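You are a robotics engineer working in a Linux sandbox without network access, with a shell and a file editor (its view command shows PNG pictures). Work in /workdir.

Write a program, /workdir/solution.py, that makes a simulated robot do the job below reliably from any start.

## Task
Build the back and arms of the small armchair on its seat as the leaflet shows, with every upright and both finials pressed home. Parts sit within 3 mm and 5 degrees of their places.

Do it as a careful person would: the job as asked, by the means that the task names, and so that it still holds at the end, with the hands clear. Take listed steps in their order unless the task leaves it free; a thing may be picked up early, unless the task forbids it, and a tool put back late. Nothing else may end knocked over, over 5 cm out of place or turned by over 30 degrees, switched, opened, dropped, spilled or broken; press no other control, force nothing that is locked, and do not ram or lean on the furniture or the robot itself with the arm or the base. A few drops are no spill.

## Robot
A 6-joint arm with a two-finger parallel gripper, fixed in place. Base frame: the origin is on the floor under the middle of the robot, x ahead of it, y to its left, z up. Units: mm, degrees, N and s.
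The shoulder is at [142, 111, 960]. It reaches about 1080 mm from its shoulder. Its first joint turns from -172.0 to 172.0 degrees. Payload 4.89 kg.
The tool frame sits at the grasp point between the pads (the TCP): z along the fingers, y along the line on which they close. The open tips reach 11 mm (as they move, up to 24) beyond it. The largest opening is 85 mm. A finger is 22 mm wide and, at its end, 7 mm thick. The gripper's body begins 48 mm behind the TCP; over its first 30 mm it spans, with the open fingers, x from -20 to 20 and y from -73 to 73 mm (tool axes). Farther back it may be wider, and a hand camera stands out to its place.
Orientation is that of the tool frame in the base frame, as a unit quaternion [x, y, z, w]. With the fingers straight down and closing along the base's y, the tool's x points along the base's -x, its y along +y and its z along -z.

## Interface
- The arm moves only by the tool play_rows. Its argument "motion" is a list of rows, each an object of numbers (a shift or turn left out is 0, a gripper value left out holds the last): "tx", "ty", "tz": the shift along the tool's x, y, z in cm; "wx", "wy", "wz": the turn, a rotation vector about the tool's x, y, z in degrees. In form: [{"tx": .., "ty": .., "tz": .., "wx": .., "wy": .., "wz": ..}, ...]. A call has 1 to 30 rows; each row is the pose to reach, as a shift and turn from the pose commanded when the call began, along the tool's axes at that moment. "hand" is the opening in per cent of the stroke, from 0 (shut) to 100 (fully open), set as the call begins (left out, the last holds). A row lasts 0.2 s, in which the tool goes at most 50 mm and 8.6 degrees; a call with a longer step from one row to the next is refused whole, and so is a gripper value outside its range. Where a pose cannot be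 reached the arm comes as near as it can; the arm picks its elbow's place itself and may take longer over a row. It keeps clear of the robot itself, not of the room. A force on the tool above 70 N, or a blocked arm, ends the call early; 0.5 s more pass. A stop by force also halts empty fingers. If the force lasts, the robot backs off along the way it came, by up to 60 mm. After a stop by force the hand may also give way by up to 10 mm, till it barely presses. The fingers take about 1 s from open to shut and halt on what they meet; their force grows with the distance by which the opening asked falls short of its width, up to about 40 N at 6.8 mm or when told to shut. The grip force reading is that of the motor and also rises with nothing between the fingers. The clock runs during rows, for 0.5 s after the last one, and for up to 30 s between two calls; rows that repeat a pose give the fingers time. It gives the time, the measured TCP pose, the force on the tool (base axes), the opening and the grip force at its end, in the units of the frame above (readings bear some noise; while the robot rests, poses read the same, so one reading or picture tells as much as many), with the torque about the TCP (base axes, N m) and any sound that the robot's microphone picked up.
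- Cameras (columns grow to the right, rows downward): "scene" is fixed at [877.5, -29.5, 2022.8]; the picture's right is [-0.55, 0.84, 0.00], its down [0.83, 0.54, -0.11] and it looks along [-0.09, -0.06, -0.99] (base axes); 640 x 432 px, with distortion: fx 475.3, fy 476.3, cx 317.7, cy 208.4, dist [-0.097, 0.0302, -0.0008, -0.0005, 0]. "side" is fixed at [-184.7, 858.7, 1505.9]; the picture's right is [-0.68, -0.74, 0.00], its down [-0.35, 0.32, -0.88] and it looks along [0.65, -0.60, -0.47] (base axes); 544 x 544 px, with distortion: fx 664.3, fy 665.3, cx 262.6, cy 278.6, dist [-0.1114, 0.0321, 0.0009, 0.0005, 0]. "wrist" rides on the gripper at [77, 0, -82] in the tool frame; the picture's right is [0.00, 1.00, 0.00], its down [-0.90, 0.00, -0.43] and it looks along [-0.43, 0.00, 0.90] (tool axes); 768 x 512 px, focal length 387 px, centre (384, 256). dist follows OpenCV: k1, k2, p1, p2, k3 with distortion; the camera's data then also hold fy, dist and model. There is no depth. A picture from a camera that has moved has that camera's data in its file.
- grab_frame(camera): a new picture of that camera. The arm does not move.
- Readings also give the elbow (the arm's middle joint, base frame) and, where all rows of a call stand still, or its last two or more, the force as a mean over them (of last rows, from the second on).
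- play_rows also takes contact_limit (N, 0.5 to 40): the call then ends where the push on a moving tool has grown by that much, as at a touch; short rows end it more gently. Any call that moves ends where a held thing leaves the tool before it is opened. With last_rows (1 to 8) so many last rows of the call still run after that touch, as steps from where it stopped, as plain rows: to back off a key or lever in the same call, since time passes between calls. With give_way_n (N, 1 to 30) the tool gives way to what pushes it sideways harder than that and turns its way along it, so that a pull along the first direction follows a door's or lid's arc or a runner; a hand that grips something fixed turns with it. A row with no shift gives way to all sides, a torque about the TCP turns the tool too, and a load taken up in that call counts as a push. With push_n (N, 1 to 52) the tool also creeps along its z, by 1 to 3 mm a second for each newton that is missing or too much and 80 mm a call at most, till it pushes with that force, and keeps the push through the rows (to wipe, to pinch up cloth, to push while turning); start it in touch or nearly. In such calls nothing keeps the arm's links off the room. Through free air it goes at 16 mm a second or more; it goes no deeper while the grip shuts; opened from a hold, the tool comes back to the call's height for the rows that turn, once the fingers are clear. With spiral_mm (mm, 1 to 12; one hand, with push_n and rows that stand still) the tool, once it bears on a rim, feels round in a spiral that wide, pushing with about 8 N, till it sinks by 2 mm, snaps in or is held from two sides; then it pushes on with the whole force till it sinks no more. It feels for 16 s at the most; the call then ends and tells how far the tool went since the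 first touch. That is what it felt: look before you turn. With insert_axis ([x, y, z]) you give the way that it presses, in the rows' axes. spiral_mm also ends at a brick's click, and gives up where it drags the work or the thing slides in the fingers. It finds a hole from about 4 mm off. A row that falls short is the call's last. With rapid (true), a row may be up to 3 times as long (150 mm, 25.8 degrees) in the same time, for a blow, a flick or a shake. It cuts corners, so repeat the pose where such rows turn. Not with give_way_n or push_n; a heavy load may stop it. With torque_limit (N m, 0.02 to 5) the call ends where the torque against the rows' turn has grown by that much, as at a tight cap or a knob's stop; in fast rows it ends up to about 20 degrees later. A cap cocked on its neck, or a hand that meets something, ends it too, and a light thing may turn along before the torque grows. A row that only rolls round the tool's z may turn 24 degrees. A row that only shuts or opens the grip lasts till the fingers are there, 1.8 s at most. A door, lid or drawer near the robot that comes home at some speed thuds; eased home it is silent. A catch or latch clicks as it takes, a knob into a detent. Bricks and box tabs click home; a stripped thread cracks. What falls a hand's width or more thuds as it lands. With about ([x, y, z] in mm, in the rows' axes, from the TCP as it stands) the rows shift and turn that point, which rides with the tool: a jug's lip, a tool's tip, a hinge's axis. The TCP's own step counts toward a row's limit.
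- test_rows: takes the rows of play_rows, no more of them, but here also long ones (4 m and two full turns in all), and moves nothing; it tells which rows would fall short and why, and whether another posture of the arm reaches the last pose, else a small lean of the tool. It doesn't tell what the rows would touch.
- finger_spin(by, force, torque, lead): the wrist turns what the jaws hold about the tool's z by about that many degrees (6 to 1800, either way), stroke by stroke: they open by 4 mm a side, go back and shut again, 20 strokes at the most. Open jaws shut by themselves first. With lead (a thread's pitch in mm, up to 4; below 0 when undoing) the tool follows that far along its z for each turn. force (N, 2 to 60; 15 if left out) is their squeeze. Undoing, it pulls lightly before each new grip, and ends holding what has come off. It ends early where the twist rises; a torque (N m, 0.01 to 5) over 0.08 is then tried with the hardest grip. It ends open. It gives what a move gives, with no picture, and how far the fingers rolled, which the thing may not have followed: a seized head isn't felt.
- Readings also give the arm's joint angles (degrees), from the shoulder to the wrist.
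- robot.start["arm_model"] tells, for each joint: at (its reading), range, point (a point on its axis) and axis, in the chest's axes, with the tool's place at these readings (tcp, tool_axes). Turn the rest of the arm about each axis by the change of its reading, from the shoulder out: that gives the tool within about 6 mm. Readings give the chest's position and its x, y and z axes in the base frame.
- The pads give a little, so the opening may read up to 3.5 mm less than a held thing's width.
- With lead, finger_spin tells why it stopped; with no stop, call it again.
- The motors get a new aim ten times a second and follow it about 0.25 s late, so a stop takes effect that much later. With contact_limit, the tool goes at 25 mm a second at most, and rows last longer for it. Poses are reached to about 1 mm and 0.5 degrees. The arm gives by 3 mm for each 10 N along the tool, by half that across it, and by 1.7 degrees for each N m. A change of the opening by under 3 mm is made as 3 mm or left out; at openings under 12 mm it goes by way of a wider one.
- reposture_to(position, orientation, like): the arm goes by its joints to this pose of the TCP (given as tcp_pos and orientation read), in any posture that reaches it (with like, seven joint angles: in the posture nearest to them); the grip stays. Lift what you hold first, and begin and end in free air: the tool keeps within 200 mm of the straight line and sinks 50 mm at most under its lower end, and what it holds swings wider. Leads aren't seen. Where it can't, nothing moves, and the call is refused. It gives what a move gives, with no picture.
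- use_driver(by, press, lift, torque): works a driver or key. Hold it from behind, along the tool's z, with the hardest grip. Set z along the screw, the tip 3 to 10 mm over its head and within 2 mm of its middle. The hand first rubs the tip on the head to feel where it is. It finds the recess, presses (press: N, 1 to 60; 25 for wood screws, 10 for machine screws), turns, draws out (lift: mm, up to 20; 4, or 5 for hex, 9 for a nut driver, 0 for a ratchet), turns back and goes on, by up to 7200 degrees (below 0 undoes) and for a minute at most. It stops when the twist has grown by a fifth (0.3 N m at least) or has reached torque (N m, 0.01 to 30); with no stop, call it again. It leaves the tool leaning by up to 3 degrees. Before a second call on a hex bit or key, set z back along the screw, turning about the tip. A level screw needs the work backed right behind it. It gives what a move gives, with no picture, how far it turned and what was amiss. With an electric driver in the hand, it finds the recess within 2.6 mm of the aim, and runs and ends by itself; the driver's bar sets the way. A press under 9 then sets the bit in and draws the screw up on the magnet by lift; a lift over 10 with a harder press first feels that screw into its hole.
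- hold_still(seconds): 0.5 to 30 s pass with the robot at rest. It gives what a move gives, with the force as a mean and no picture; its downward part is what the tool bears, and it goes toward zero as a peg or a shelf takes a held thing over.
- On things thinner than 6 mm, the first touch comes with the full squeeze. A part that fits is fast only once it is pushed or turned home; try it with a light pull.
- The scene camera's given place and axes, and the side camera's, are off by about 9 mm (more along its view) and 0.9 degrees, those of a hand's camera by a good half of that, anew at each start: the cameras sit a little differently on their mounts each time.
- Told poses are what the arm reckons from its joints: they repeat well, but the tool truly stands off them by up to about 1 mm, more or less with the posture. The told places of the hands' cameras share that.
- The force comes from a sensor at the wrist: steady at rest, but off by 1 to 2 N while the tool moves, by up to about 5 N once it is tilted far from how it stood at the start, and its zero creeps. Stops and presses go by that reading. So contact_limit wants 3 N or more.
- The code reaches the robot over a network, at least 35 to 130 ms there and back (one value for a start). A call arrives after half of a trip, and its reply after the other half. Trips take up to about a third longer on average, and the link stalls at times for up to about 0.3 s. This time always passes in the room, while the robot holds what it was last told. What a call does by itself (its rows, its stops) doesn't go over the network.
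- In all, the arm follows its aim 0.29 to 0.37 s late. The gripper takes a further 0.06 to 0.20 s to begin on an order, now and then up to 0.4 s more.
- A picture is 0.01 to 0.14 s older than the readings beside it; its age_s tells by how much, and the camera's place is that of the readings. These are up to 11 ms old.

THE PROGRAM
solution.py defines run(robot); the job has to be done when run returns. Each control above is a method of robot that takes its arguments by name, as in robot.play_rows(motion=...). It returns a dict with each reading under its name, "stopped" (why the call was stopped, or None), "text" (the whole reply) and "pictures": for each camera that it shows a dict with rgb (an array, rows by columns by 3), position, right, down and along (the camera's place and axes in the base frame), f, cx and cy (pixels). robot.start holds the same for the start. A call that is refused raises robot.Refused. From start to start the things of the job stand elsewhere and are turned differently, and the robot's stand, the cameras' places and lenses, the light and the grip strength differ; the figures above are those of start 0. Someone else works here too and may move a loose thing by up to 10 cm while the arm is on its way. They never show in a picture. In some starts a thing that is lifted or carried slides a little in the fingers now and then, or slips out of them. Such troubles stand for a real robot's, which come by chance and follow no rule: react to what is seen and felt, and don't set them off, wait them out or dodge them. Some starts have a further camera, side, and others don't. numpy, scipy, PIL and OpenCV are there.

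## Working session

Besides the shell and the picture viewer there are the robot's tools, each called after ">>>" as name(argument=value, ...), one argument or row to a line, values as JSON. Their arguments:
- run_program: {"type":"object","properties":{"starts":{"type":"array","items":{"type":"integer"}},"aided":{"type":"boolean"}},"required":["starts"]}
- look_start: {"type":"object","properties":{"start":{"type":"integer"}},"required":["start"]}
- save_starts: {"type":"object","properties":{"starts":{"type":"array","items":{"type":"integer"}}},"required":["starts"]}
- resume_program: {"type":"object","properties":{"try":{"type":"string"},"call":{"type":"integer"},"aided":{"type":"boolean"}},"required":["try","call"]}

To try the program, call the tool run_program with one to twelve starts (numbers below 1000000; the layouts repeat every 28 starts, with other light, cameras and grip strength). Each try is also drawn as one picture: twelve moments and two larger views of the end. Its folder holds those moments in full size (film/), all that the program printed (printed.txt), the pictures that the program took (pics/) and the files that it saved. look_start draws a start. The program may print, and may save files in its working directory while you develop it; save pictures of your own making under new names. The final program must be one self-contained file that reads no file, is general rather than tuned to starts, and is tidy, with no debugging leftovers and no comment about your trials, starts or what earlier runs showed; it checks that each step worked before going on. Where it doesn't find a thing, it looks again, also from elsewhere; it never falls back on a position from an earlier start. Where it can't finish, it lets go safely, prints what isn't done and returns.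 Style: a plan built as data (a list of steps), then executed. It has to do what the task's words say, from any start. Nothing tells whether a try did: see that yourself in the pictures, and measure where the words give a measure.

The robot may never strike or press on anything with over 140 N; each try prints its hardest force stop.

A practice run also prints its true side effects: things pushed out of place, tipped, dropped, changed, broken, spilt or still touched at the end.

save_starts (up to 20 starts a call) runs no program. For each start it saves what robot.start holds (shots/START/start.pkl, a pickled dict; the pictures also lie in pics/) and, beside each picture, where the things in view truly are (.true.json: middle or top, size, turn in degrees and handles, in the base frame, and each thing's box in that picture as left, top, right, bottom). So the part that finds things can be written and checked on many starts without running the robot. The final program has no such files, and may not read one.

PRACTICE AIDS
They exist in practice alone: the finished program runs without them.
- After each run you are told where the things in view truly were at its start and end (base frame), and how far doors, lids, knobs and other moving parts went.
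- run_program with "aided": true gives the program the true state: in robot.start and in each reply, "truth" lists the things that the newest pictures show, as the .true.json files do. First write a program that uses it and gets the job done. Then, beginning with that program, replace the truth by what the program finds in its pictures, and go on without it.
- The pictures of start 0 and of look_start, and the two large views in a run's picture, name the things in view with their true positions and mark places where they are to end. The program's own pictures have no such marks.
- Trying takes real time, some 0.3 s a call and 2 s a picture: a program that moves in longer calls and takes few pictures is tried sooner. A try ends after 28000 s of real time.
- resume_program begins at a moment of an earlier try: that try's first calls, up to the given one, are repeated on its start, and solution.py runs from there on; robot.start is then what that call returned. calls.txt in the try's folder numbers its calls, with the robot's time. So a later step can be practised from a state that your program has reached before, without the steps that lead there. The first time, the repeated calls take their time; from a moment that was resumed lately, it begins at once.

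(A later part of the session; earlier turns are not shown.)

```bash
cd /workdir; ls; ls dev; wc -l dev/p*.py; cat dev/p1_geometry.py
```

```text
dev
pics
runs
shots
solution.py
start0
ba1.py
base.py
build.sh
coarse.py
ed.py
he0.npy
log.sh
mock.py
multi.py
outl.py
p1_geometry.py
p2_vision.py
p3_motion.py
p4_job.py
prof.py
prof2.py
rect.py
res.py
resume.sh
shapefit.py
show.py
steps.py
t_col.py
t_scene.py
t_survey.py
tail.py
x_drag.py
x_post.py
x_sp.py
  275 dev/p1_geometry.py
  311 dev/p2_vision.py
  244 dev/p3_motion.py
  692 dev/p4_job.py
   16 dev/prof.py
   24 dev/prof2.py
 1562 total
"""Builds the back and arms of the small armchair on its seat, in the leaflet's order.

The fixed camera finds things roughly; the wrist camera, calibrated on the seat's holes, finds them
exactly, both where they lie and in the fingers. Units: mm, degrees, N. Poses are 4x4 matrices.
"""
from contextlib import suppress
from dataclasses import dataclass, field
from functools import lru_cache
from itertools import product, takewhile

import cv2
import numpy as np
from scipy.ndimage import gaussian_filter1d, map_coordinates
from scipy.optimize import least_squares
from scipy.spatial.transform import Rotation


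class Trouble(Exception):
    """A step did not work out, but may if tried again."""


class DeadEnd(Exception):
    """The job can't be taken further."""


# ---------------------------------------------------------------- frames

UP = np.array([0.0, 0.0, 1.0])
FINGERS_DOWN = np.diag([-1.0, 1.0, -1.0, 1.0])
inverse = np.linalg.inv
norm = np.linalg.norm


def frame(x=0.0, y=0.0, z=0.0, yaw=0.0, lean=0.0, roll=0.0):
    """A pose; a positive lean swings its downward axis toward its heading."""
    pose = np.eye(4)
    if yaw or lean or roll:
        pose[:3, :3] = Rotation.from_euler("ZYX", [yaw, -lean, roll], degrees=True).as_matrix()
    pose[:3, 3] = x, y, z
    return pose


def coordinates(pose):
    """The arguments of frame() that give this pose."""
    yaw, pitch, roll = Rotation.from_matrix(pose[:3, :3]).as_euler("ZYX", degrees=True)
    return np.array([*pose[:3, 3], yaw, -pitch, roll])


def nudge(step):
    """The pose of a shift and a rotation vector."""
    pose = np.eye(4)
    pose[:3, :3] = Rotation.from_rotvec(step[3:], degrees=True).as_matrix()
    pose[:3, 3] = step[:3]
    return pose


def difference(a, b):
    """The shift and rotation vector that lead from pose a to pose b, in a's axes."""
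    step = inverse(a) @ b
    return np.r_[step[:3, 3], Rotation.from_matrix(step[:3, :3]).as_rotvec(degrees=True)]


def moved(pose, points):
    return np.asarray(points, float) @ pose[:3, :3].T + pose[:3, 3]


def raised(pose, height):
    return frame(z=height) @ pose


def unit(vectors):
    return vectors / norm(vectors, axis=-1, keepdims=True)


def wrapped(angle):
    return (angle + 180) % 360 - 180


def arc(x, y, radius, first=0, last=360, count=12):
    angles = np.radians(np.linspace(first, last, count, endpoint=last - first < 360))
    return np.c_[x + radius * np.cos(angles), y + radius * np.sin(angles)]


def at_height(outline, z):
    return np.c_[outline, np.broadcast_to(z, len(outline))]


def mirrored(half):
    return np.vstack([half, half[::-1] * [1, -1]])


def rectangle(x, y, length, width):
    return np.array([[1, 1], [-1, 1], [-1, -1], [1, -1]]) * [length / 2, width / 2] + [x, y]


# ---------------------------------------------------------------- the kit

class Board:
    """A flat part: an anticlockwise outline, raised from z = 0 to its height.

    Here and for a turning, `flat` is its pose when it lies on a level plane, with its middle over the origin.
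    """

    def __init__(self, name, outline, height, bevel=0.0, convex_pieces=None):
        self.name, self.height, self.bevel = name, height, bevel
        self.pieces = [self.solid(piece, height) for piece in convex_pieces or [outline]]
        sides = np.roll(outline, -1, axis=0) - outline
        lengths = norm(sides, axis=1)
        marks = np.arange(1.0, lengths.sum(), 3.0)
        index = np.searchsorted(np.cumsum(lengths), marks)
        back = (np.cumsum(lengths)[index] - marks)[:, None]
        along = unit(sides[index])
        self.rim = outline[index] + sides[index] - back * along
        self.outward = at_height(along[:, ::-1] * [1, -1], 0)
        self.points = at_height(self.rim, 0)
        self.centre = np.r_[self.rim.mean(axis=0), height / 2]
        self.flat = frame(*-self.centre[:2])

    @staticmethod
    def solid(outline, height):
        return np.vstack([at_height(outline, 0), at_height(outline, height)])

    def silhouette(self, eye):
        """Points on the contour as seen from the eye, and their outward directions."""
        side_shows = np.sum((eye[:2] - self.rim) * self.outward[:, :2], axis=1) > 0
        return at_height(self.rim, np.where(side_shows, self.bevel, self.height - self.bevel)), self.outward


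class Turning:
    """A turned part: (height, radius) pairs from its foot up, and the height it is held at."""

    def __init__(self, name, profile, held_at):
        self.name, self.held_at = name, held_at
        self.profile = np.array(profile, float)
        self.height = self.profile[-1, 0]
        rings = [at_height(arc(0, 0, radius), z) for z, radius in profile]
        self.pieces = [np.vstack(pair) for pair in zip(rings, rings[1:])]
        self.points = np.vstack(rings)
        self.centre = self.height / 2 * UP
        heights = np.arange(self.height)
        balance = np.average(heights, weights=self.radius(heights) ** 2) * UP
        sides = [frame(lean=lean) @ frame(*-self.centre) for lean in np.arange(-96, -70, 0.25)]
        self.flat = min((raised(side, -moved(side, self.points)[:, 2].min()) for side in sides),
                        key=lambda side: moved(side, balance)[2])
        marks = np.arange(3, self.height - 3, min(2.0, self.height / 30))
        self.marks = marks[(np.abs(self.radius(marks + 6) - self.radius(marks - 2)) < 1.6) | (self.height < 50)]
        shoulders = [z for (below, inner), (z, outer) in zip(profile, profile[1:]) if z - below < 1 and outer > inner]
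        self.ends = [(z, sign, np.vstack([at_height(arc(0, 0, self.radius(z - sign * step), count=72), z - sign * step)
                                          for step in (0, 0.8, 1.7, 3, 5, 8, 12)]))
                     for z, sign in [(0, -1), (self.height, 1)] + [(z, -1) for z in shoulders]]

    def radius(self, z):
        return np.interp(z, *self.profile.T)

    def silhouette(self, eye):
        """Points on the contour as seen from the eye, and their outward directions."""
        toward = unit(eye * [1, 1, 0])
        side = np.cross(UP, toward)
        radii, slopes = self.radius(self.marks), self.radius(self.marks + 0.5) - self.radius(self.marks - 0.5)
        cosines = (radii + slopes * (eye[2] - self.marks)) / norm(eye[:2])
        marks, radii, slopes, cosines = (a[np.abs(cosines) < 0.8, None] for a in (self.marks, radii, slopes, cosines))
        spokes = [cosines * toward + sign * np.sqrt(1 - cosines ** 2) * side for sign in (-1, 1)]
        points = [radii * spoke + marks * UP for spoke in spokes]
        outward = [spoke - slopes * UP for spoke in spokes]
        for z, sign, skin in self.ends:
            sight = unit(z * UP - eye)
            fan = arc(0, 0, 1, -60, 60, 15) @ [sign * unit(UP - sight * sight[2]), side]
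            seen = (skin - eye) / ((skin - eye) @ sight)[:, None]
            points.append(skin[np.argmax(seen @ fan.T, axis=0)])
            outward.append(fan)
        return np.vstack(points), np.vstack(outward)


def bow(y):
    """How far the chair's back curves out behind the line of its posts."""
    return 26 * (1 - (y / 120) ** 2)


def bowed(y, offset):
    return np.c_[bow(y) + offset, y]


def rail_outline(y):
    return np.vstack([bowed(y, 10.3), bowed(y, -10.3)[::-1]])


def tenon(radius, shoulder):
    return [(0, radius - 1.7), (1.7, radius), (HOLE_DEPTH, radius), (HOLE_DEPTH + 0.1, shoulder)]


HOLE_DEPTH, CHAMFER = 16, 1.1
LONG_SPINDLE = Turning("long spindle", tenon(4.95, 6.6) + [(33, 6.6), (75, 7.5), (205, 4), (228, 4), (230, 2.5)], 100)
BACK_POST = Turning("back post", tenon(6.95, 10.4) + [(23, 10.4), (28, 9.2), (48, 12), (63, 12.8), (106, 8.9), (113, 12.1),
                                                      (121, 12.1), (121.1, 8), (182, 8), (212, 6), (269, 6), (271, 5)], 100)
SHORT_SPINDLE = Turning("short spindle", tenon(4.95, 6.6) + [(29, 6.6), (58, 7.5), (121, 6), (121.1, 4), (130, 4),
                                                             (132, 2.5)], 100)
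ARM_STUMP = Turning("arm stump", tenon(5.95, 9) + [(23, 9), (27, 8), (46, 10.6), (60, 11.1), (103, 8), (115, 9), (121, 9),
                                                   (121.1, 5), (130, 5), (132, 3.5)], 100)
FINIAL = Turning("ball finial", [(0, 9.5), (6, 10.5), (6.5, 9.2), (11, 12), (17.6, 13.4), (24.8, 12.3), (30, 7.5)], 17)
CHAIR_ARM = Board("chair arm", mirrored(np.vstack([arc(1.6, 1.9, 14.5, 0, 89), arc(-176.8, 3, 17.5, 89, 180)])), 18, 1.5)
RAIL_STATIONS = np.linspace(-141.5, 141.5, 25)
CREST_RAIL = Board("crest rail", rail_outline(RAIL_STATIONS), 42, 1,
                   [rail_outline(RAIL_STATIONS[i:i + 3]) for i in range(0, 24, 2)])
TALL_RACK = Board("tall rack", rectangle(0, 0, 220, 110), 36)
SHORT_RACK = Board("short rack", rectangle(0, 0, 170, 110), 36)
SEAT = Board("seat", mirrored(np.vstack([bowed(np.linspace(0.1, 120, 9), 26), arc(-2, 120, 29, 25, 90),
                                         arc(-174, 119, 30, 90, 180)])), 22)
SEAT.pieces += [Board.solid(cleat * [1, sign], 14) for sign in (-1, 1) for cleat in (
    rectangle(-26, 158, 44, 18), rectangle(-133, 158, 44, 18), rectangle(59, 43, 18, 44), rectangle(-213, 43, 18, 44))]
LEAFLET = Board("leaflet", rectangle(0, 0, 174, 420), 277)
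LEAFLET.pieces = [at_height(rectangle(x, 0, 14.5, 420), 1.6 * (rectangle(x, 0, 14.5, 420)[:, 0] + 87))
                  for x in np.linspace(-80, 80, 12)]

# What each rack holds, as (shape, x, y, z) in the rack's frame.
STOCK = {
    TALL_RACK: [(LONG_SPINDLE, -84, 0, 8)] + [(shape, x, y, 8) for shape, x in (
        (LONG_SPINDLE, -28), (LONG_SPINDLE, 28), (BACK_POST, 84)) for y in (-28, 28)],
    SHORT_RACK: [(shape, x, y, z) for shape, x, z in (
        (FINIAL, -56, 36), (SHORT_SPINDLE, 0, 8), (ARM_STUMP, 56, 8)) for y in (-28, 28)],
}

# The seat's frame lies on the table midway between the posts, x toward the back.
FOOT = SEAT.height - HOLE_DEPTH
SIDES = (-120, 120)
SPINDLE_ROW = (-76, -38, 0, 38, 76)
SEAT_HOLES = np.array([(bow(y), y, 5) for y in SPINDLE_ROW]
                      + [(x, y, radius) for x, radius in ((0, 7), (-83, 5), (-166, 6)) for y in SIDES])
POST_TOP = FOOT + BACK_POST.height
ARM_LEVEL = FOOT + 121
RAIL_LEVEL = FOOT + 216
FINIAL_LEVEL = POST_TOP - 12
TABLE_HEIGHT = 740
NOWHERE = frame(-3000)


@dataclass(eq=False)
class Thing:
    """Something on the table; its pose is relative to its carrier, if it has one."""
    shape: object
    pose: np.ndarray = field(default_factory=lambda: NOWHERE)
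    carrier: object = None
    load: list = field(default_factory=list)

    @property
    def place(self):
        return self.pose if self.carrier is None else self.carrier.place @ self.pose

    @property
    def lying(self):
        return self.place[2, 2] < 0.7

    @property
    def rest(self):
        """Its pose on a level plane, with its middle over the origin."""
        return np.eye(4) if isinstance(self.shape, Turning) and not self.lying else self.shape.flat

    def put(self, pose, carrier=None):
        if self.carrier is not None:
            self.carrier.load.remove(self)
        self.pose, self.carrier = pose, carrier
        if carrier is not None:
            carrier.load.append(self)

    def pieces(self):
        """Its convex pieces and those of its load, in its own frame."""
        return self.shape.pieces + [moved(part.pose, piece) for part in self.load for piece in part.pieces()]


def stocked_rack(shape):
    rack = Thing(shape)
    for part, x, y, z in STOCK[shape]:
        Thing(part).put(frame(x, y, z), rack)
    return rack
```

```bash
cd /workdir; cat dev/p3_motion.py
```

```text
# ---------------------------------------------------------------- moving

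BASE_AXIS = np.array([60.0, 0.0, 960.0])
ARM_LENGTH, WRIST_OFFSET, WRIST_LINK, TOOL_LENGTH = 817.0, 134.0, 99.7, 241.7
CAMERA = np.array([77.0, 0.0, -82.0])
SIGHT = unit(np.array([-0.16, 0.0, 1.0]))
STROKE = 85.0


def tool_pose(point, yaw, lean):
    """The fingers at a point, leaning toward a heading, with the camera behind them."""
    return frame(*point, yaw, lean) @ FINGERS_DOWN


def backed(pose, distance):
    return pose @ frame(z=-distance)


def displaced(pose, ahead, left=0.0):
    """A tool pose shifted level, along its heading and across it."""
    return frame(*moved(frame(yaw=coordinates(pose @ FINGERS_DOWN)[3]), (ahead, left, 0))) @ pose


def bearing(point):
    return np.degrees(np.arctan2(point[1] - BASE_AXIS[1], point[0] - BASE_AXIS[0]))


def viewing_pose(target, yaw, lean, distance):
    """The tool pose that has the target in the middle of the picture's free part."""
    return tool_pose(target, yaw, lean) @ frame(*-(CAMERA + distance * SIGHT))


def in_sight(pose, points):
    """Whether the wrist camera shows all points clear of the fingers from this tool pose."""
    x, y, z = (moved(inverse(pose), points) - CAMERA).T
    return np.all((x < 0.09 * z) & (x > -0.52 * z) & (np.abs(y) < 0.85 * z))


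def posture(pose):
    """The arm at this tool pose: spare reach, first joint, wrist bend, last joint, wrist housings."""
    axis = pose[:3, 2]
    wrist = pose[:3, 3] - TOOL_LENGTH * axis - BASE_AXIS
    swing = np.arctan2(wrist[1], wrist[0]) - np.arcsin(min(WRIST_OFFSET / norm(wrist[:2]), 1))
    left = np.array([-np.sin(swing), np.cos(swing), 0])
    out = unit(np.cross(axis, left))
    housings = wrist - WRIST_LINK * out - np.outer([0, 0.5, 1], WRIST_OFFSET * left)
    roll = -np.degrees(np.arctan2(-out @ pose[:3, 1], -out @ pose[:3, 0]))
    return (ARM_LENGTH - norm(housings[2]), np.degrees(swing), np.degrees(np.arccos(left @ axis)), roll,
            np.vstack([housings, wrist - WRIST_LINK / 2 * out, wrist]) + BASE_AXIS)


def reachable(pose, spare=8):
    slack, _, bend, roll, _ = posture(pose)
    return spare < slack < 600 and 22 < bend < 158 and abs(roll) < 164


def block(low, high):
    axes = [np.linspace(a, b, int(np.ceil((b - a) / 9)) + 1) for a, b in zip(low, high)]
    return np.stack(np.meshgrid(*axes), axis=-1).reshape(-1, 3)


def tip_reach(gap):
    """How far the finger tips stand out beyond the TCP."""
    return 24 - 13 * (gap / STROKE) ** 2


@lru_cache(maxsize=None)
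def hand_points(gap):
    """Points all over the gripper and its camera, in the tool frame."""
    tip, half = tip_reach(gap), gap / 2
    stations = np.array([(tip, 11, half + 7.5), (tip - 20, 11, half + 8), (tip - 36, 12, half + 16),
                         (tip - 46, 14, half + 31), (tip - 57, 19, half + 35),
                         (-58 - gap / 4, 19, 62 + gap / 8), (-98, 19, 62 + gap / 8)])
    levels = np.arange(tip, -98, -4)
    depths, widths = (np.interp(-levels, -stations[:, 0], column) for column in stations.T[1:])
    finger = np.vstack([block((-depth, half, z), (depth, width, z)) for z, depth, width in zip(levels, depths, widths)])
    body = np.vstack([at_height(arc(0, 0, 40, count=20), z) for z in range(-95, -250, -12)])
    return np.vstack([finger, finger * [1, -1, 1], body,
                      block((-56, -18, -125), (-32, 18, -76)), block((40, -14, -122), (98, 14, -80))])


class Relief:
    """The height of everything on the table, for keeping the hand clear."""

    def __init__(self, table, things):
        self.chart = Chart(TABLE_AREA, 3.0)
        self.table = table
        self.heights = np.full(self.chart.shape, table, np.float32)
        pieces = [moved(thing.place, piece) for thing in things for piece in thing.shape.pieces]
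        for piece in sorted(pieces, key=lambda piece: piece[:, 2].max()):
            self.chart.paint(self.heights, piece, piece[:, 2].max())
        self.widened = {}

    def room(self, points, margin):
        """The least height of the points over anything within the margin around them."""
        if margin not in self.widened:
            self.widened[margin] = self.chart.grown(self.heights, margin)
        return (points[:, 2] - self.widened[margin][self.chart.cells(points)]).min()

    def allows(self, pose, points, margin, over=None, spare=8):
        """Whether the arm reaches this pose with these points of the tool frame and its wrist clear."""
        return (reachable(pose, spare) and self.room(posture(pose)[4], 70) > 70
                and self.room(moved(pose, points), margin) > (margin if over is None else over))

    def leeway(self, poses, points):
        """The widest margin that the hand has at all these poses, or 0."""
        fitting = takewhile(lambda margin: all(self.allows(pose, points, margin, 2) for pose in poses), (3, 6, 9, 12))
        return max(fitting, default=0)


def hand_coordinates(pose):
    """Coordinates of a tool pose, with the yaw counted the way the last joint can turn to it."""
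    values = coordinates(pose @ FINGERS_DOWN)
    _, swing, _, roll, _ = posture(pose)
    values[3] = swing - roll + wrapped(values[3] - swing + roll)
    return values


def between(a, b, step, turn, eased=False):
    """Tool poses on the line between two sets of hand coordinates."""
    count = max(norm(b[:3] - a[:3]) / step, np.abs(b[3:] - a[3:]).sum() / turn)
    count = int(count * (1.6 if eased else 1)) + 1 + eased
    shares = np.arange(1, count + 1) / count
    if eased:
        shares = (1 - np.cos(np.pi * shares)) / 2
    return [frame(*(a + share * (b - a))) @ FINGERS_DOWN for share in shares]


def route(start, goal, relief, points):
    """Corners of a free way, or None: straight, or else up, drawn in toward the base as need be, and down."""
    a, b = hand_coordinates(start), hand_coordinates(goal)
    known = {}

    def free(first, last, margin):
        key = (*first, *last, margin)
        if key not in known:
            known[key] = all(relief.allows(pose, points, margin, spare=2) for pose in between(first, last, 9, 3))
        return known[key]

    def ways_out(end, height):
        for pull in (0, 60, 120, 200, 280):
            top = end - np.r_[pull * unit(end[:2] - BASE_AXIS[:2]), min(end[2] - height, 0), 0, 0, 0]
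            for share in (1, 0.5, 0) if pull else (1,):
                corner = np.r_[end[:2], end[2] + share * (top[2] - end[2]), end[3:]]
                if free(end, corner, 2) and free(corner, top, 2) and free(top, top, 24):
                    yield pull, [corner, top]
                    break

    if free(a, b, 24):
        return [a, b]
    for height in relief.table + np.arange(90, 480, 40):
        pairs = [(pull_a + pull_b, [a, *out, *back[::-1], b])
                 for pull_a, out in ways_out(a, height) for pull_b, back in ways_out(b, height)]
        for _, corners in sorted(pairs, key=lambda pair: pair[0]):
            if free(corners[2], corners[3], 24):
                return corners
    return None


class Hand:
    """The gripper, moved relative to its measured pose."""

    def __init__(self, robot):
        self.robot, self.reading = robot, robot.start
        self.heard = ""
        self.load = []

    @property
    def place(self):
        pose = frame(*self.reading["tcp_pos"])
        pose[:3, :3] = Rotation.from_quat(self.reading["orientation"]).as_matrix()
        return pose

    @property
    def gap(self):
        return self.reading["finger_gap"]

    @property
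    def force(self):
        return np.array(self.reading.get("mean force", self.reading["contact_force"]))

    def play(self, steps, **options):
        """Plays shifts and turns in the tool's axes; returns whether they ran to their end."""
        names = ("tx", "ty", "tz", "wx", "wy", "wz")
        rows = [dict(zip(names, map(float, step / [10, 10, 10, 1, 1, 1]))) for step in np.array(steps)]
        try:
            self.reading = self.robot.play_rows(motion=rows, **options)
        except self.robot.Refused as refusal:
            raise Trouble(f"a move was refused ({refusal})") from refusal
        self.heard += str(self.reading.get("heard", ""))
        return not self.reading["stopped"]

    def glide(self, goal, step=40, **options):
        """Moves straight through free air."""
        poses = between(hand_coordinates(self.place), hand_coordinates(goal), step, 7, eased=True)
        for first in range(0, len(poses), 28):
            steps = [difference(self.place, pose) for pose in poses[first:first + 28]]
            if not self.play(steps + steps[-1:] * 2, **options):
                raise Trouble(f"the hand was {self.reading['stopped']}")
        if norm(self.place[:3, 3] - goal[:3, 3]) > 12:
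            raise Trouble("the hand fell short of its goal")

    def settle(self, goal):
        """Glides gently to the goal and trims off what error is left."""
        for _ in range(3):
            self.glide(goal, 12, contact_limit=8)
            error = difference(self.place, goal)
            if norm(error[:3]) < 0.7 and norm(error[3:]) < 0.3:
                return

    def shift(self, way, step, limit=None):
        """Moves by a vector in base axes; returns False where the push against it grew by the limit."""
        count = int(norm(way) / step) + 1
        local = np.r_[way @ self.place[:3, :3], 0, 0, 0] / count
        before = self.force
        for done in range(0, count, 27):
            steps = [local * (k + 1) for k in range(min(27, count - done))]
            if not self.play(steps + steps[-1:] * 3, **({"contact_limit": limit} if limit else {})):
                return False
            if limit and (before - self.force) @ unit(way) > limit - 1:
                return False
        return True

    def press(self, free_force, most):
        """Pushes down ever harder until a joint snaps or the fingers slide; returns whether it snapped."""
        pushes = [0, 0]
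        for _ in range(14):
            pushes.append((self.force - free_force)[2])
            if "snap" in self.heard or pushes[-1] > most or 10 < pushes[-1] < pushes[-3] + 1:
                break
            self.shift(-2.5 * UP, 1)
        self.relax(free_force)
        return "snap" in self.heard

    def relax(self, free_force):
        """Gives way until the force is back at its value in free air."""
        for _ in range(4):
            push = self.force - free_force
            if norm(push) < 3.5:
                return
            self.shift(push * [0.2, 0.2, 0.4], 3)

    def set_gap(self, gap):
        self.play(np.zeros((7, 6)), hand=float(min(100, 100 * gap / STROKE)))
```

```bash
cd /workdir; sed -n 1,360p dev/p4_job.py
```

```text
# ---------------------------------------------------------------- choosing grips

APPROACH = 75
LIFT = 45
HOVER = 20


@dataclass(frozen=True, eq=False)
class Grip:
    """A way to hold a part, in the part's frame.

    pose: the tool; hinge: the pads' middle, y along the closing line; cost: how little it is liked.
    With a roll, the hand comes in leaning sideways and the part tips to suit as the fingers shut.
    """
    pose: np.ndarray
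    hinge: np.ndarray
    width: float
    cost: float = 0.0
    roll: float = 0.0

    @property
    def opening(self):
        return round(self.width + 12 + abs(self.roll) / 2)

    @property
    def entry(self):
        return self.hinge @ frame(roll=self.roll) @ inverse(self.hinge) @ self.pose


def tips_at(point, yaw, lean, gap):
    """The tool pose that has the lowest edge of the finger tips at a point."""
    return tool_pose(point, yaw, lean) @ frame(-11 * np.sign(lean), 0, -tip_reach(gap))


def tip_grip(shape, x, y, z, yaw, lean, width, cost, roll=0):
    """A grip on a board with the finger tips, which come down to the height z; the pads bear evenly around x, y."""
    angle, depth = np.radians(abs(lean)), shape.height - z
    ahead = min(22 * np.cos(angle), depth / np.tan(angle)) if lean else 0
    behind = min(37 * np.sin(angle), depth * np.tan(angle))
    edge = moved(frame(x, y, z, yaw), (np.sign(lean) * (behind - ahead) / 2, 0, 0))
    return Grip(tips_at(edge, yaw, lean, width), frame(x, y, z + 10, yaw), width, cost, roll)


def standing_grip(shape, lean, setback, cost=0):
    """A grip on a turning that stands upright."""
    width = 2 * shape.radius(shape.held_at + np.arange(-14, 15)).max()
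    return Grip(backed(tool_pose(shape.held_at * UP, 0, lean), setback), frame(z=shape.held_at), width, cost)


def lying_grips(shape, makeshift):
    """Ways to hold a turning that lies on its side; leaning toward its foot lets the hand stand it up."""
    if makeshift:
        ways = product(shape.held_at + np.array([0, -25, 25, -50, 50]), (0, 180), range(-45, 46, 15))
    else:
        ways = product([shape.held_at], [0], (-45, -55))
    for station, yaw, lean in ways:
        if 15 < station < shape.height - 10:
            pose = tips_at((moved(shape.flat, station * UP)[0], 0, 2.5), yaw, lean, 2 * shape.radius(station))
            yield Grip(inverse(shape.flat) @ pose, frame(z=station), 2 * shape.radius(station),
                       abs(station - shape.held_at) / 15 + abs(lean) / 15)


@lru_cache(maxsize=None)
def grips(shape, makeshift=False, lying=False):
    """Ways to hold a part, best first; makeshift ones only serve to bring it nearer."""
    if lying:
        found = lying_grips(shape, makeshift)
    elif shape is CHAIR_ARM and makeshift:
        found = [tip_grip(shape, x, 0, 3, yaw, lean, 33 - x * 0.046, abs(x + 95) / 15 + abs(lean) / 15)
                 for x, yaw, lean in product(range(-170, 0, 25), (0, 180), range(-45, 46, 15))]
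    elif shape is CHAIR_ARM:
        found = [tip_grip(shape, x, 0, 3, 0, lean, 33 - x * 0.046, abs(x + 125) / 15 + abs(lean) / 15)
                 for x, lean in product((-125, -110, -145), (-15, 0, 10, 20, 30))]
    elif shape is CREST_RAIL:
        ways = (product(range(-90, 91, 30), range(-45, 31, 15), (0, -8, 8, -16, 16)) if makeshift else
                product(range(-30, 31, 15), range(-45, 16, 15), [0]))
        found = [tip_grip(shape, bow(y), y, 12, side + np.degrees(np.arctan(y / 277)), lean, 20.5,
                          abs(y) / 10 + abs(lean) / 15 + abs(roll) / 5, roll)
                 for (y, lean, roll), side in product(ways, (-90, 90))]
    elif shape is FINIAL:
        found = [standing_grip(shape, lean, 13, abs(lean - 30) / 5) for lean in (30, 20, 40)]
    else:
        found = [standing_grip(shape, 45, 8)]
    return sorted(found, key=lambda grip: grip.cost)


def roomiest(relief, place, tool, opening, lift, spins=False):
    """A part's pose, spun about its upright axis if it may be, and the room that this leaves the hand."""
    def leeway(pose):
        way_in = [backed(pose @ tool, APPROACH * share) for share in (0, 1 / 3, 2 / 3, 1)]
        return relief.leeway([raised(pose @ tool, lift), *way_in], hand_points(opening))

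    poses = [frame(*place[:3, 3], bearing(place[:3, 3]) + turn) for turn in sorted(range(-75, 76, 5), key=abs)]
    return max(((pose, leeway(pose)) for pose in (poses if spins and place[2, 2] > 0.9 else [place])), key=lambda pair: pair[1])


def choose_grip(relief, options, source, target, lift, spins=False):
    """The best grip that works at both places, with the part's poses there, or None."""
    best, best_cost = None, np.inf
    for grip in options:
        if grip.cost - 2 < best_cost:
            start, room = roomiest(relief, source, grip.entry, grip.opening, LIFT, spins)
            end, more_room = roomiest(relief, target, grip.pose, grip.opening, lift, spins) if room else (None, 0)
            cost = grip.cost - min(room, more_room) / 6
            if more_room and cost < best_cost:
                best, best_cost = (grip, start, end), cost
    return best


def usable(relief, options, place, lift=LIFT, spins=False):
    """The grips that work at a place."""
    return [grip for grip in options if roomiest(relief, place, grip.entry, grip.opening, lift, spins)[1]]


# ---------------------------------------------------------------- finding things

PARKING = [tool_pose((250, y, 1130), np.sign(y) * 60, 0) for y in (-450, 450)]
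LEAST_SHARE = {SEAT: 0.6, TALL_RACK: 0.6, SHORT_RACK: 0.6, CHAIR_ARM: 0.6, LEAFLET: 0.08}
SEAT_VIEWS = ((75, 5, 290), (0, 0, 290), (-75, 5, 290), (-30, 35, 260), (10, 45, 230))


class Bench:
    """The robot and what it knows of the table."""

    def __init__(self, robot):
        self.robot, self.hand = robot, Hand(robot)
        self.mount = self.scene_error = np.eye(4)
        self.table, self.table_top = TABLE_HEIGHT, None
        self.chair, self.leaflet = Thing(SEAT), Thing(LEAFLET)
        self.racks = [stocked_rack(shape) for shape in STOCK]
        self.loose = [Thing(shape) for shape in (CHAIR_ARM, CHAIR_ARM, CREST_RAIL)]

    def relief(self, *ignored, planned=()):
        standing = [self.chair, *self.racks, self.leaflet, *self.loose, *planned]
        things = [thing for base in standing for thing in (base, *base.load)]
        return Relief(self.table, [thing for thing in things if thing not in ignored])

    def hand_with_load(self):
        return np.vstack([hand_points(round(self.hand.gap))]
                         + [moved(part.pose, part.shape.points) for part in self.hand.load])

    def travel(self, goal):
        corners = route(self.hand.place, goal, self.relief(), self.hand_with_load())
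        if corners is None:
            raise Trouble("there is no free way for the hand")
        for corner in corners[1:]:
            self.hand.glide(frame(*corner) @ FINGERS_DOWN)

    def look(self, last_row=FINGER_ROW):
        view = View(self.robot.grab_frame(camera="wrist")["pictures"]["wrist"], last_row)
        view.pose = view.told @ self.mount
        return view

    def look_at(self, points, yaw, lean, distance):
        """A picture of the points from the free pose nearest to the wanted one."""
        relief, middle = self.relief(), (points.min(axis=0) + points.max(axis=0)) / 2
        changes = product((0, -20, 20, -45, 45, -70, 70), (0, 10, -10, 20, -20, 30), (0, 40, 80, 140, 220))
        for turn, tilt, farther in sorted(changes, key=lambda change: np.abs(change) @ [1 / 3, 1, 1 / 4]):
            pose = viewing_pose(middle, yaw + turn, lean + tilt, distance + farther)
            if in_sight(pose, points) and relief.allows(pose, self.hand_with_load(), 30):
                self.travel(pose)
                return self.look()
        raise Trouble("there is no free place to look from")

    def overviews(self):
        """Pictures of the table: from the fixed camera with the arm drawn aside, then from the wrist."""
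        for parking in sorted(PARKING, key=lambda pose: norm(pose - self.hand.place)):
            self.travel(parking)
            view = View(self.robot.grab_frame(camera="scene")["pictures"]["scene"])
            view.pose = self.scene_error @ view.told
            self.table_top = table_top(view)
            yield view
        for y in (-500, -250, 0, 250, 500):
            point = np.array([[780, y, self.table]])
            yield self.look_at(point, bearing(point[0]), 10, 520)

    def take_stock(self, sought):
        """Finds these things roughly, wherever they are on the table."""
        sought = list(sought)
        for view in self.overviews():
            survey = Survey(view, *self.table_top)
            for thing in (self.chair, *self.racks, *self.loose):
                if thing not in sought:
                    survey.discount(thing)
            for thing in list(sought):
                pose, share = survey.find(thing)
                if share > LEAST_SHARE.get(thing.shape, 0.38):
                    thing.pose = pose
                    survey.discount(thing)
                    sought.remove(thing)
            if not sought:
                return
        raise Trouble(f"the {sought[0].shape.name} isn't to be seen")

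    def survey(self, _):
        """Finds all things, and calibrates the cameras on the seat."""
        start = self.hand.place
        self.hand.glide(raised(start, max(0, 1130 - start[2, 3])))
        self.hand.glide(tool_pose((430, 0, 1130), 0, 0))
        things = [self.chair, *self.racks, self.leaflet, *self.loose]
        self.take_stock(things)
        rough, middle = self.chair.pose, [(-70, 0, SEAT.height)]
        views = [self.look_at(moved(rough, middle), bearing(rough[:3, 3]), 10, 330)]
        seat = match_holes(views[0], rough[:3, 3], self.table)
        if seat is None:
            raise Trouble("the seat's holes aren't to be seen")
        correction = frame(*(seat - rough)[:2, 3])
        self.scene_error = correction @ self.scene_error
        self.table_top[0].shift(correction)
        for thing in things:
            thing.pose = correction @ thing.pose
        self.chair.pose = seat
        for turn, lean, distance in SEAT_VIEWS:
            views.append(self.look_at(moved(seat, middle), bearing(seat[:3, 3]) + turn, lean, distance))
        for _ in range(2):
            mount, seat, error = calibrate(views, seat)
        if error > 0.6:
            raise Trouble("the wrist camera can't be calibrated")
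        self.mount, self.chair.pose, self.table = mount, seat, seat[2, 3]

    def locate(self, thing):
        """Finds a rack or a loose part exactly, near where it is thought to be."""
        shape = thing.shape
        for turn, lean in ((0, 25), (-35, 15), (35, 15)):
            centre = moved(thing.pose, shape.centre)
            view = self.look_at(moved(thing.pose, np.vstack(shape.pieces)), bearing(centre) + turn, lean, 330)
            chart = Chart.around(centre, 330, 2.0, self.table)
            wood = chart.lay_out(view, view.woodness())
            for other in (self.chair, *self.racks):
                if other is not thing:
                    wood *= 1 - chart.shadow(other.pieces(), other.pose, view.eye)
            rest = thing.rest
            yaws = coordinates(thing.pose @ inverse(rest))[3] + np.arange(-15, 16, 3)
            _, rough = match_shape(chart, wood, [moved(rest, piece) for piece in shape.pieces], yaws, view.eye, centre, 45)
            fits = [fit_contour(view, shape, rough @ frame(yaw=flip) @ rest, [6, 6, 0, 0, 0, 3], 8, True, inverse(rest))
                    for flip in (0, 180)]
            pose, share = max(fits, key=lambda fit: fit[1] + sum(
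                fit_contour(view, part.shape, fit[0] @ part.pose, [1, 1, 0, 0, 0, 0], 3)[1] for part in thing.load))
            if share > 0.55:
                thing.pose = pose
                if view.shows(view.project(moved(pose, np.vstack(shape.pieces)))).all():
                    return
        raise Trouble(f"the {shape.name} isn't where it was seen")


# ---------------------------------------------------------------- handling parts

POKES = np.vstack([np.zeros(3), at_height(arc(0, 0, 2.4, count=6), 0)])


class Workshop(Bench):
    """The bench, with ways to handle parts and to join them."""

    def __init__(self, robot):
        super().__init__(robot)
        self.grip = None

    @property
    def held(self):
        return self.hand.load[0]

    def confirm(self, part, pose, approach):
        """A last look at a part from the hand's way in, for the rail from nearer its end; returns its pose."""
        peek = displaced(approach, -70)
        wanted = part.shape is CREST_RAIL and self.relief().allows(peek, self.hand_with_load(), 12)
        self.travel(peek if wanted else approach)
        hidden = self.table + TALL_RACK.height - pose[2, 3] if part.carrier else -np.inf
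        seen, share = fit_contour(self.look(), part.shape, pose, [2, 2, 0, 0, 0, 0], 8, not part.carrier,
                                  inverse(part.rest), hidden)
        if share < 0.35 or norm(difference(pose, seen)[:3]) > 5:
            raise Trouble(f"the {part.shape.name} isn't where it was")
        if wanted:
            self.hand.glide(approach)
        return pose if part.carrier else seen

    def take(self, part, grip, pose):
        """Comes in along the fingers, shuts them on a part and lifts it."""
        hand, name = self.hand, part.shape.name
        hand.set_gap(grip.opening)
        tool = self.confirm(part, pose, backed(pose @ grip.entry, APPROACH)) @ grip.entry
        hand.settle(tool)
        free_force = hand.force
        hand.set_gap(0)
        if abs(hand.gap - grip.width) > 5:
            raise Trouble(f"the fingers missed the {name}")
        slack = difference(hand.place, tool)
        if part in self.loose:
            self.loose.remove(part)
        part.put(frame(slack[0], 0, slack[2]) @ inverse(grip.pose), hand)
        self.grip = grip
        hand.relax(free_force)
        if not hand.shift(LIFT * UP, 3, limit=7):
            raise Trouble(f"the {name} doesn't come free")

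    def let_go(self, pose, carrier=None):
        if carrier is None:
            self.loose.append(self.held)
        self.held.put(pose, carrier)
        self.hand.set_gap(self.grip.opening)
        self.hand.glide(backed(self.hand.place, APPROACH), 20)

    def lose(self, part):
        part.put(NOWHERE @ part.shape.flat)
        self.loose.append(part)

    def bring(self, pose):
        """Moves the held part gently to a pose close by."""
        self.hand.settle(pose @ inverse(self.held.pose))

    def free_spots(self, part, rest):
        """Poses on the bare table that a part could be put down at, the nearest first."""
        relief, (chart, top) = self.relief(part), self.table_top
        inside = cv2.erode(top, np.ones((15, 15), np.uint8))
        here = moved(part.place, part.shape.centre)[:2]
        spots = sorted(product(range(520, 1000, 40), range(-640, 640, 40)),
                       key=lambda spot: norm(spot - here) + 2 * max(norm(spot - BASE_AXIS[:2]), 750))
        for (x, y), turn in product(spots, (0, 30, -30, 60, -60, 90, -90, 120, -120)):
            pose = frame(x, y, self.table, bearing((x, y)) + turn) @ rest
            rim = moved(pose, part.shape.points)
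            if inside[chart.cells(rim)].all() and relief.room(rim, 36) > -1:
                yield pose

    def put_down(self, spot):
        self.travel(raised(spot @ self.grip.pose, LIFT))
        if self.hand.shift(-(LIFT + 8) * UP, 1.5, limit=5) or self.hand.gap < 3:
            raise Trouble(f"the {self.held.shape.name} doesn't come to rest")
        self.let_go(spot)

    def move_aside(self, part, proper, later):
        """Puts a part where one of the proper grips will work among the later relief; returns whether it could."""
        relief = self.relief(part)
        makeshift = usable(relief, grips(part.shape, True, part.lying), part.pose)
        for spot in self.free_spots(part, part.rest) if makeshift else ():
            farther = frame(*20 * unit((spot[:3, 3] - BASE_AXIS) * [1, 1, 0])) @ spot
            if usable(later, usable(later, proper, farther), spot) and (
                    choice := choose_grip(relief, makeshift, part.pose, spot, LIFT)):
                grip = choice[0]
                points = np.vstack([hand_points(grip.opening), moved(inverse(grip.pose), part.shape.points)])
                if route(raised(part.pose, LIFT) @ grip.entry, raised(spot, LIFT) @ grip.pose, relief, points):
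                    self.take(part, grip, part.pose)
                    self.put_down(spot)
                    return True
        return False

    def drag(self, part):
        """Draws a part that is out of reach nearer, with the finger tips on its top."""
        hand, relief = self.hand, self.relief(part)
        rim = moved(part.pose, part.shape.points)
        middle = moved(part.pose, part.shape.centre) * [1, 1, 2] - self.table * UP
        for length, turn, lean in product((55, 25), (0, -30, 30, -60, 60), (45, 55, 65)):
            way = moved(frame(yaw=bearing(middle) + turn), (-length, 0, 0))
            tool = tips_at(middle, bearing(middle), lean, 14)
            if (all(relief.room(rim + share * way, 15 * share) > -1 for share in (0.3, 0.6, 1))
                    and relief.leeway([tool, raised(tool, HOVER), frame(*way) @ tool], hand_points(14))):
                hand.set_gap(14)
                self.travel(raised(tool, HOVER))
                if hand.shift(-(HOVER + 6) * UP, 1.5, limit=4):
                    raise Trouble(f"the fingers missed the {part.shape.name}")
                hand.shift(-3 * UP, 1)
                hand.shift(way, 3)
```

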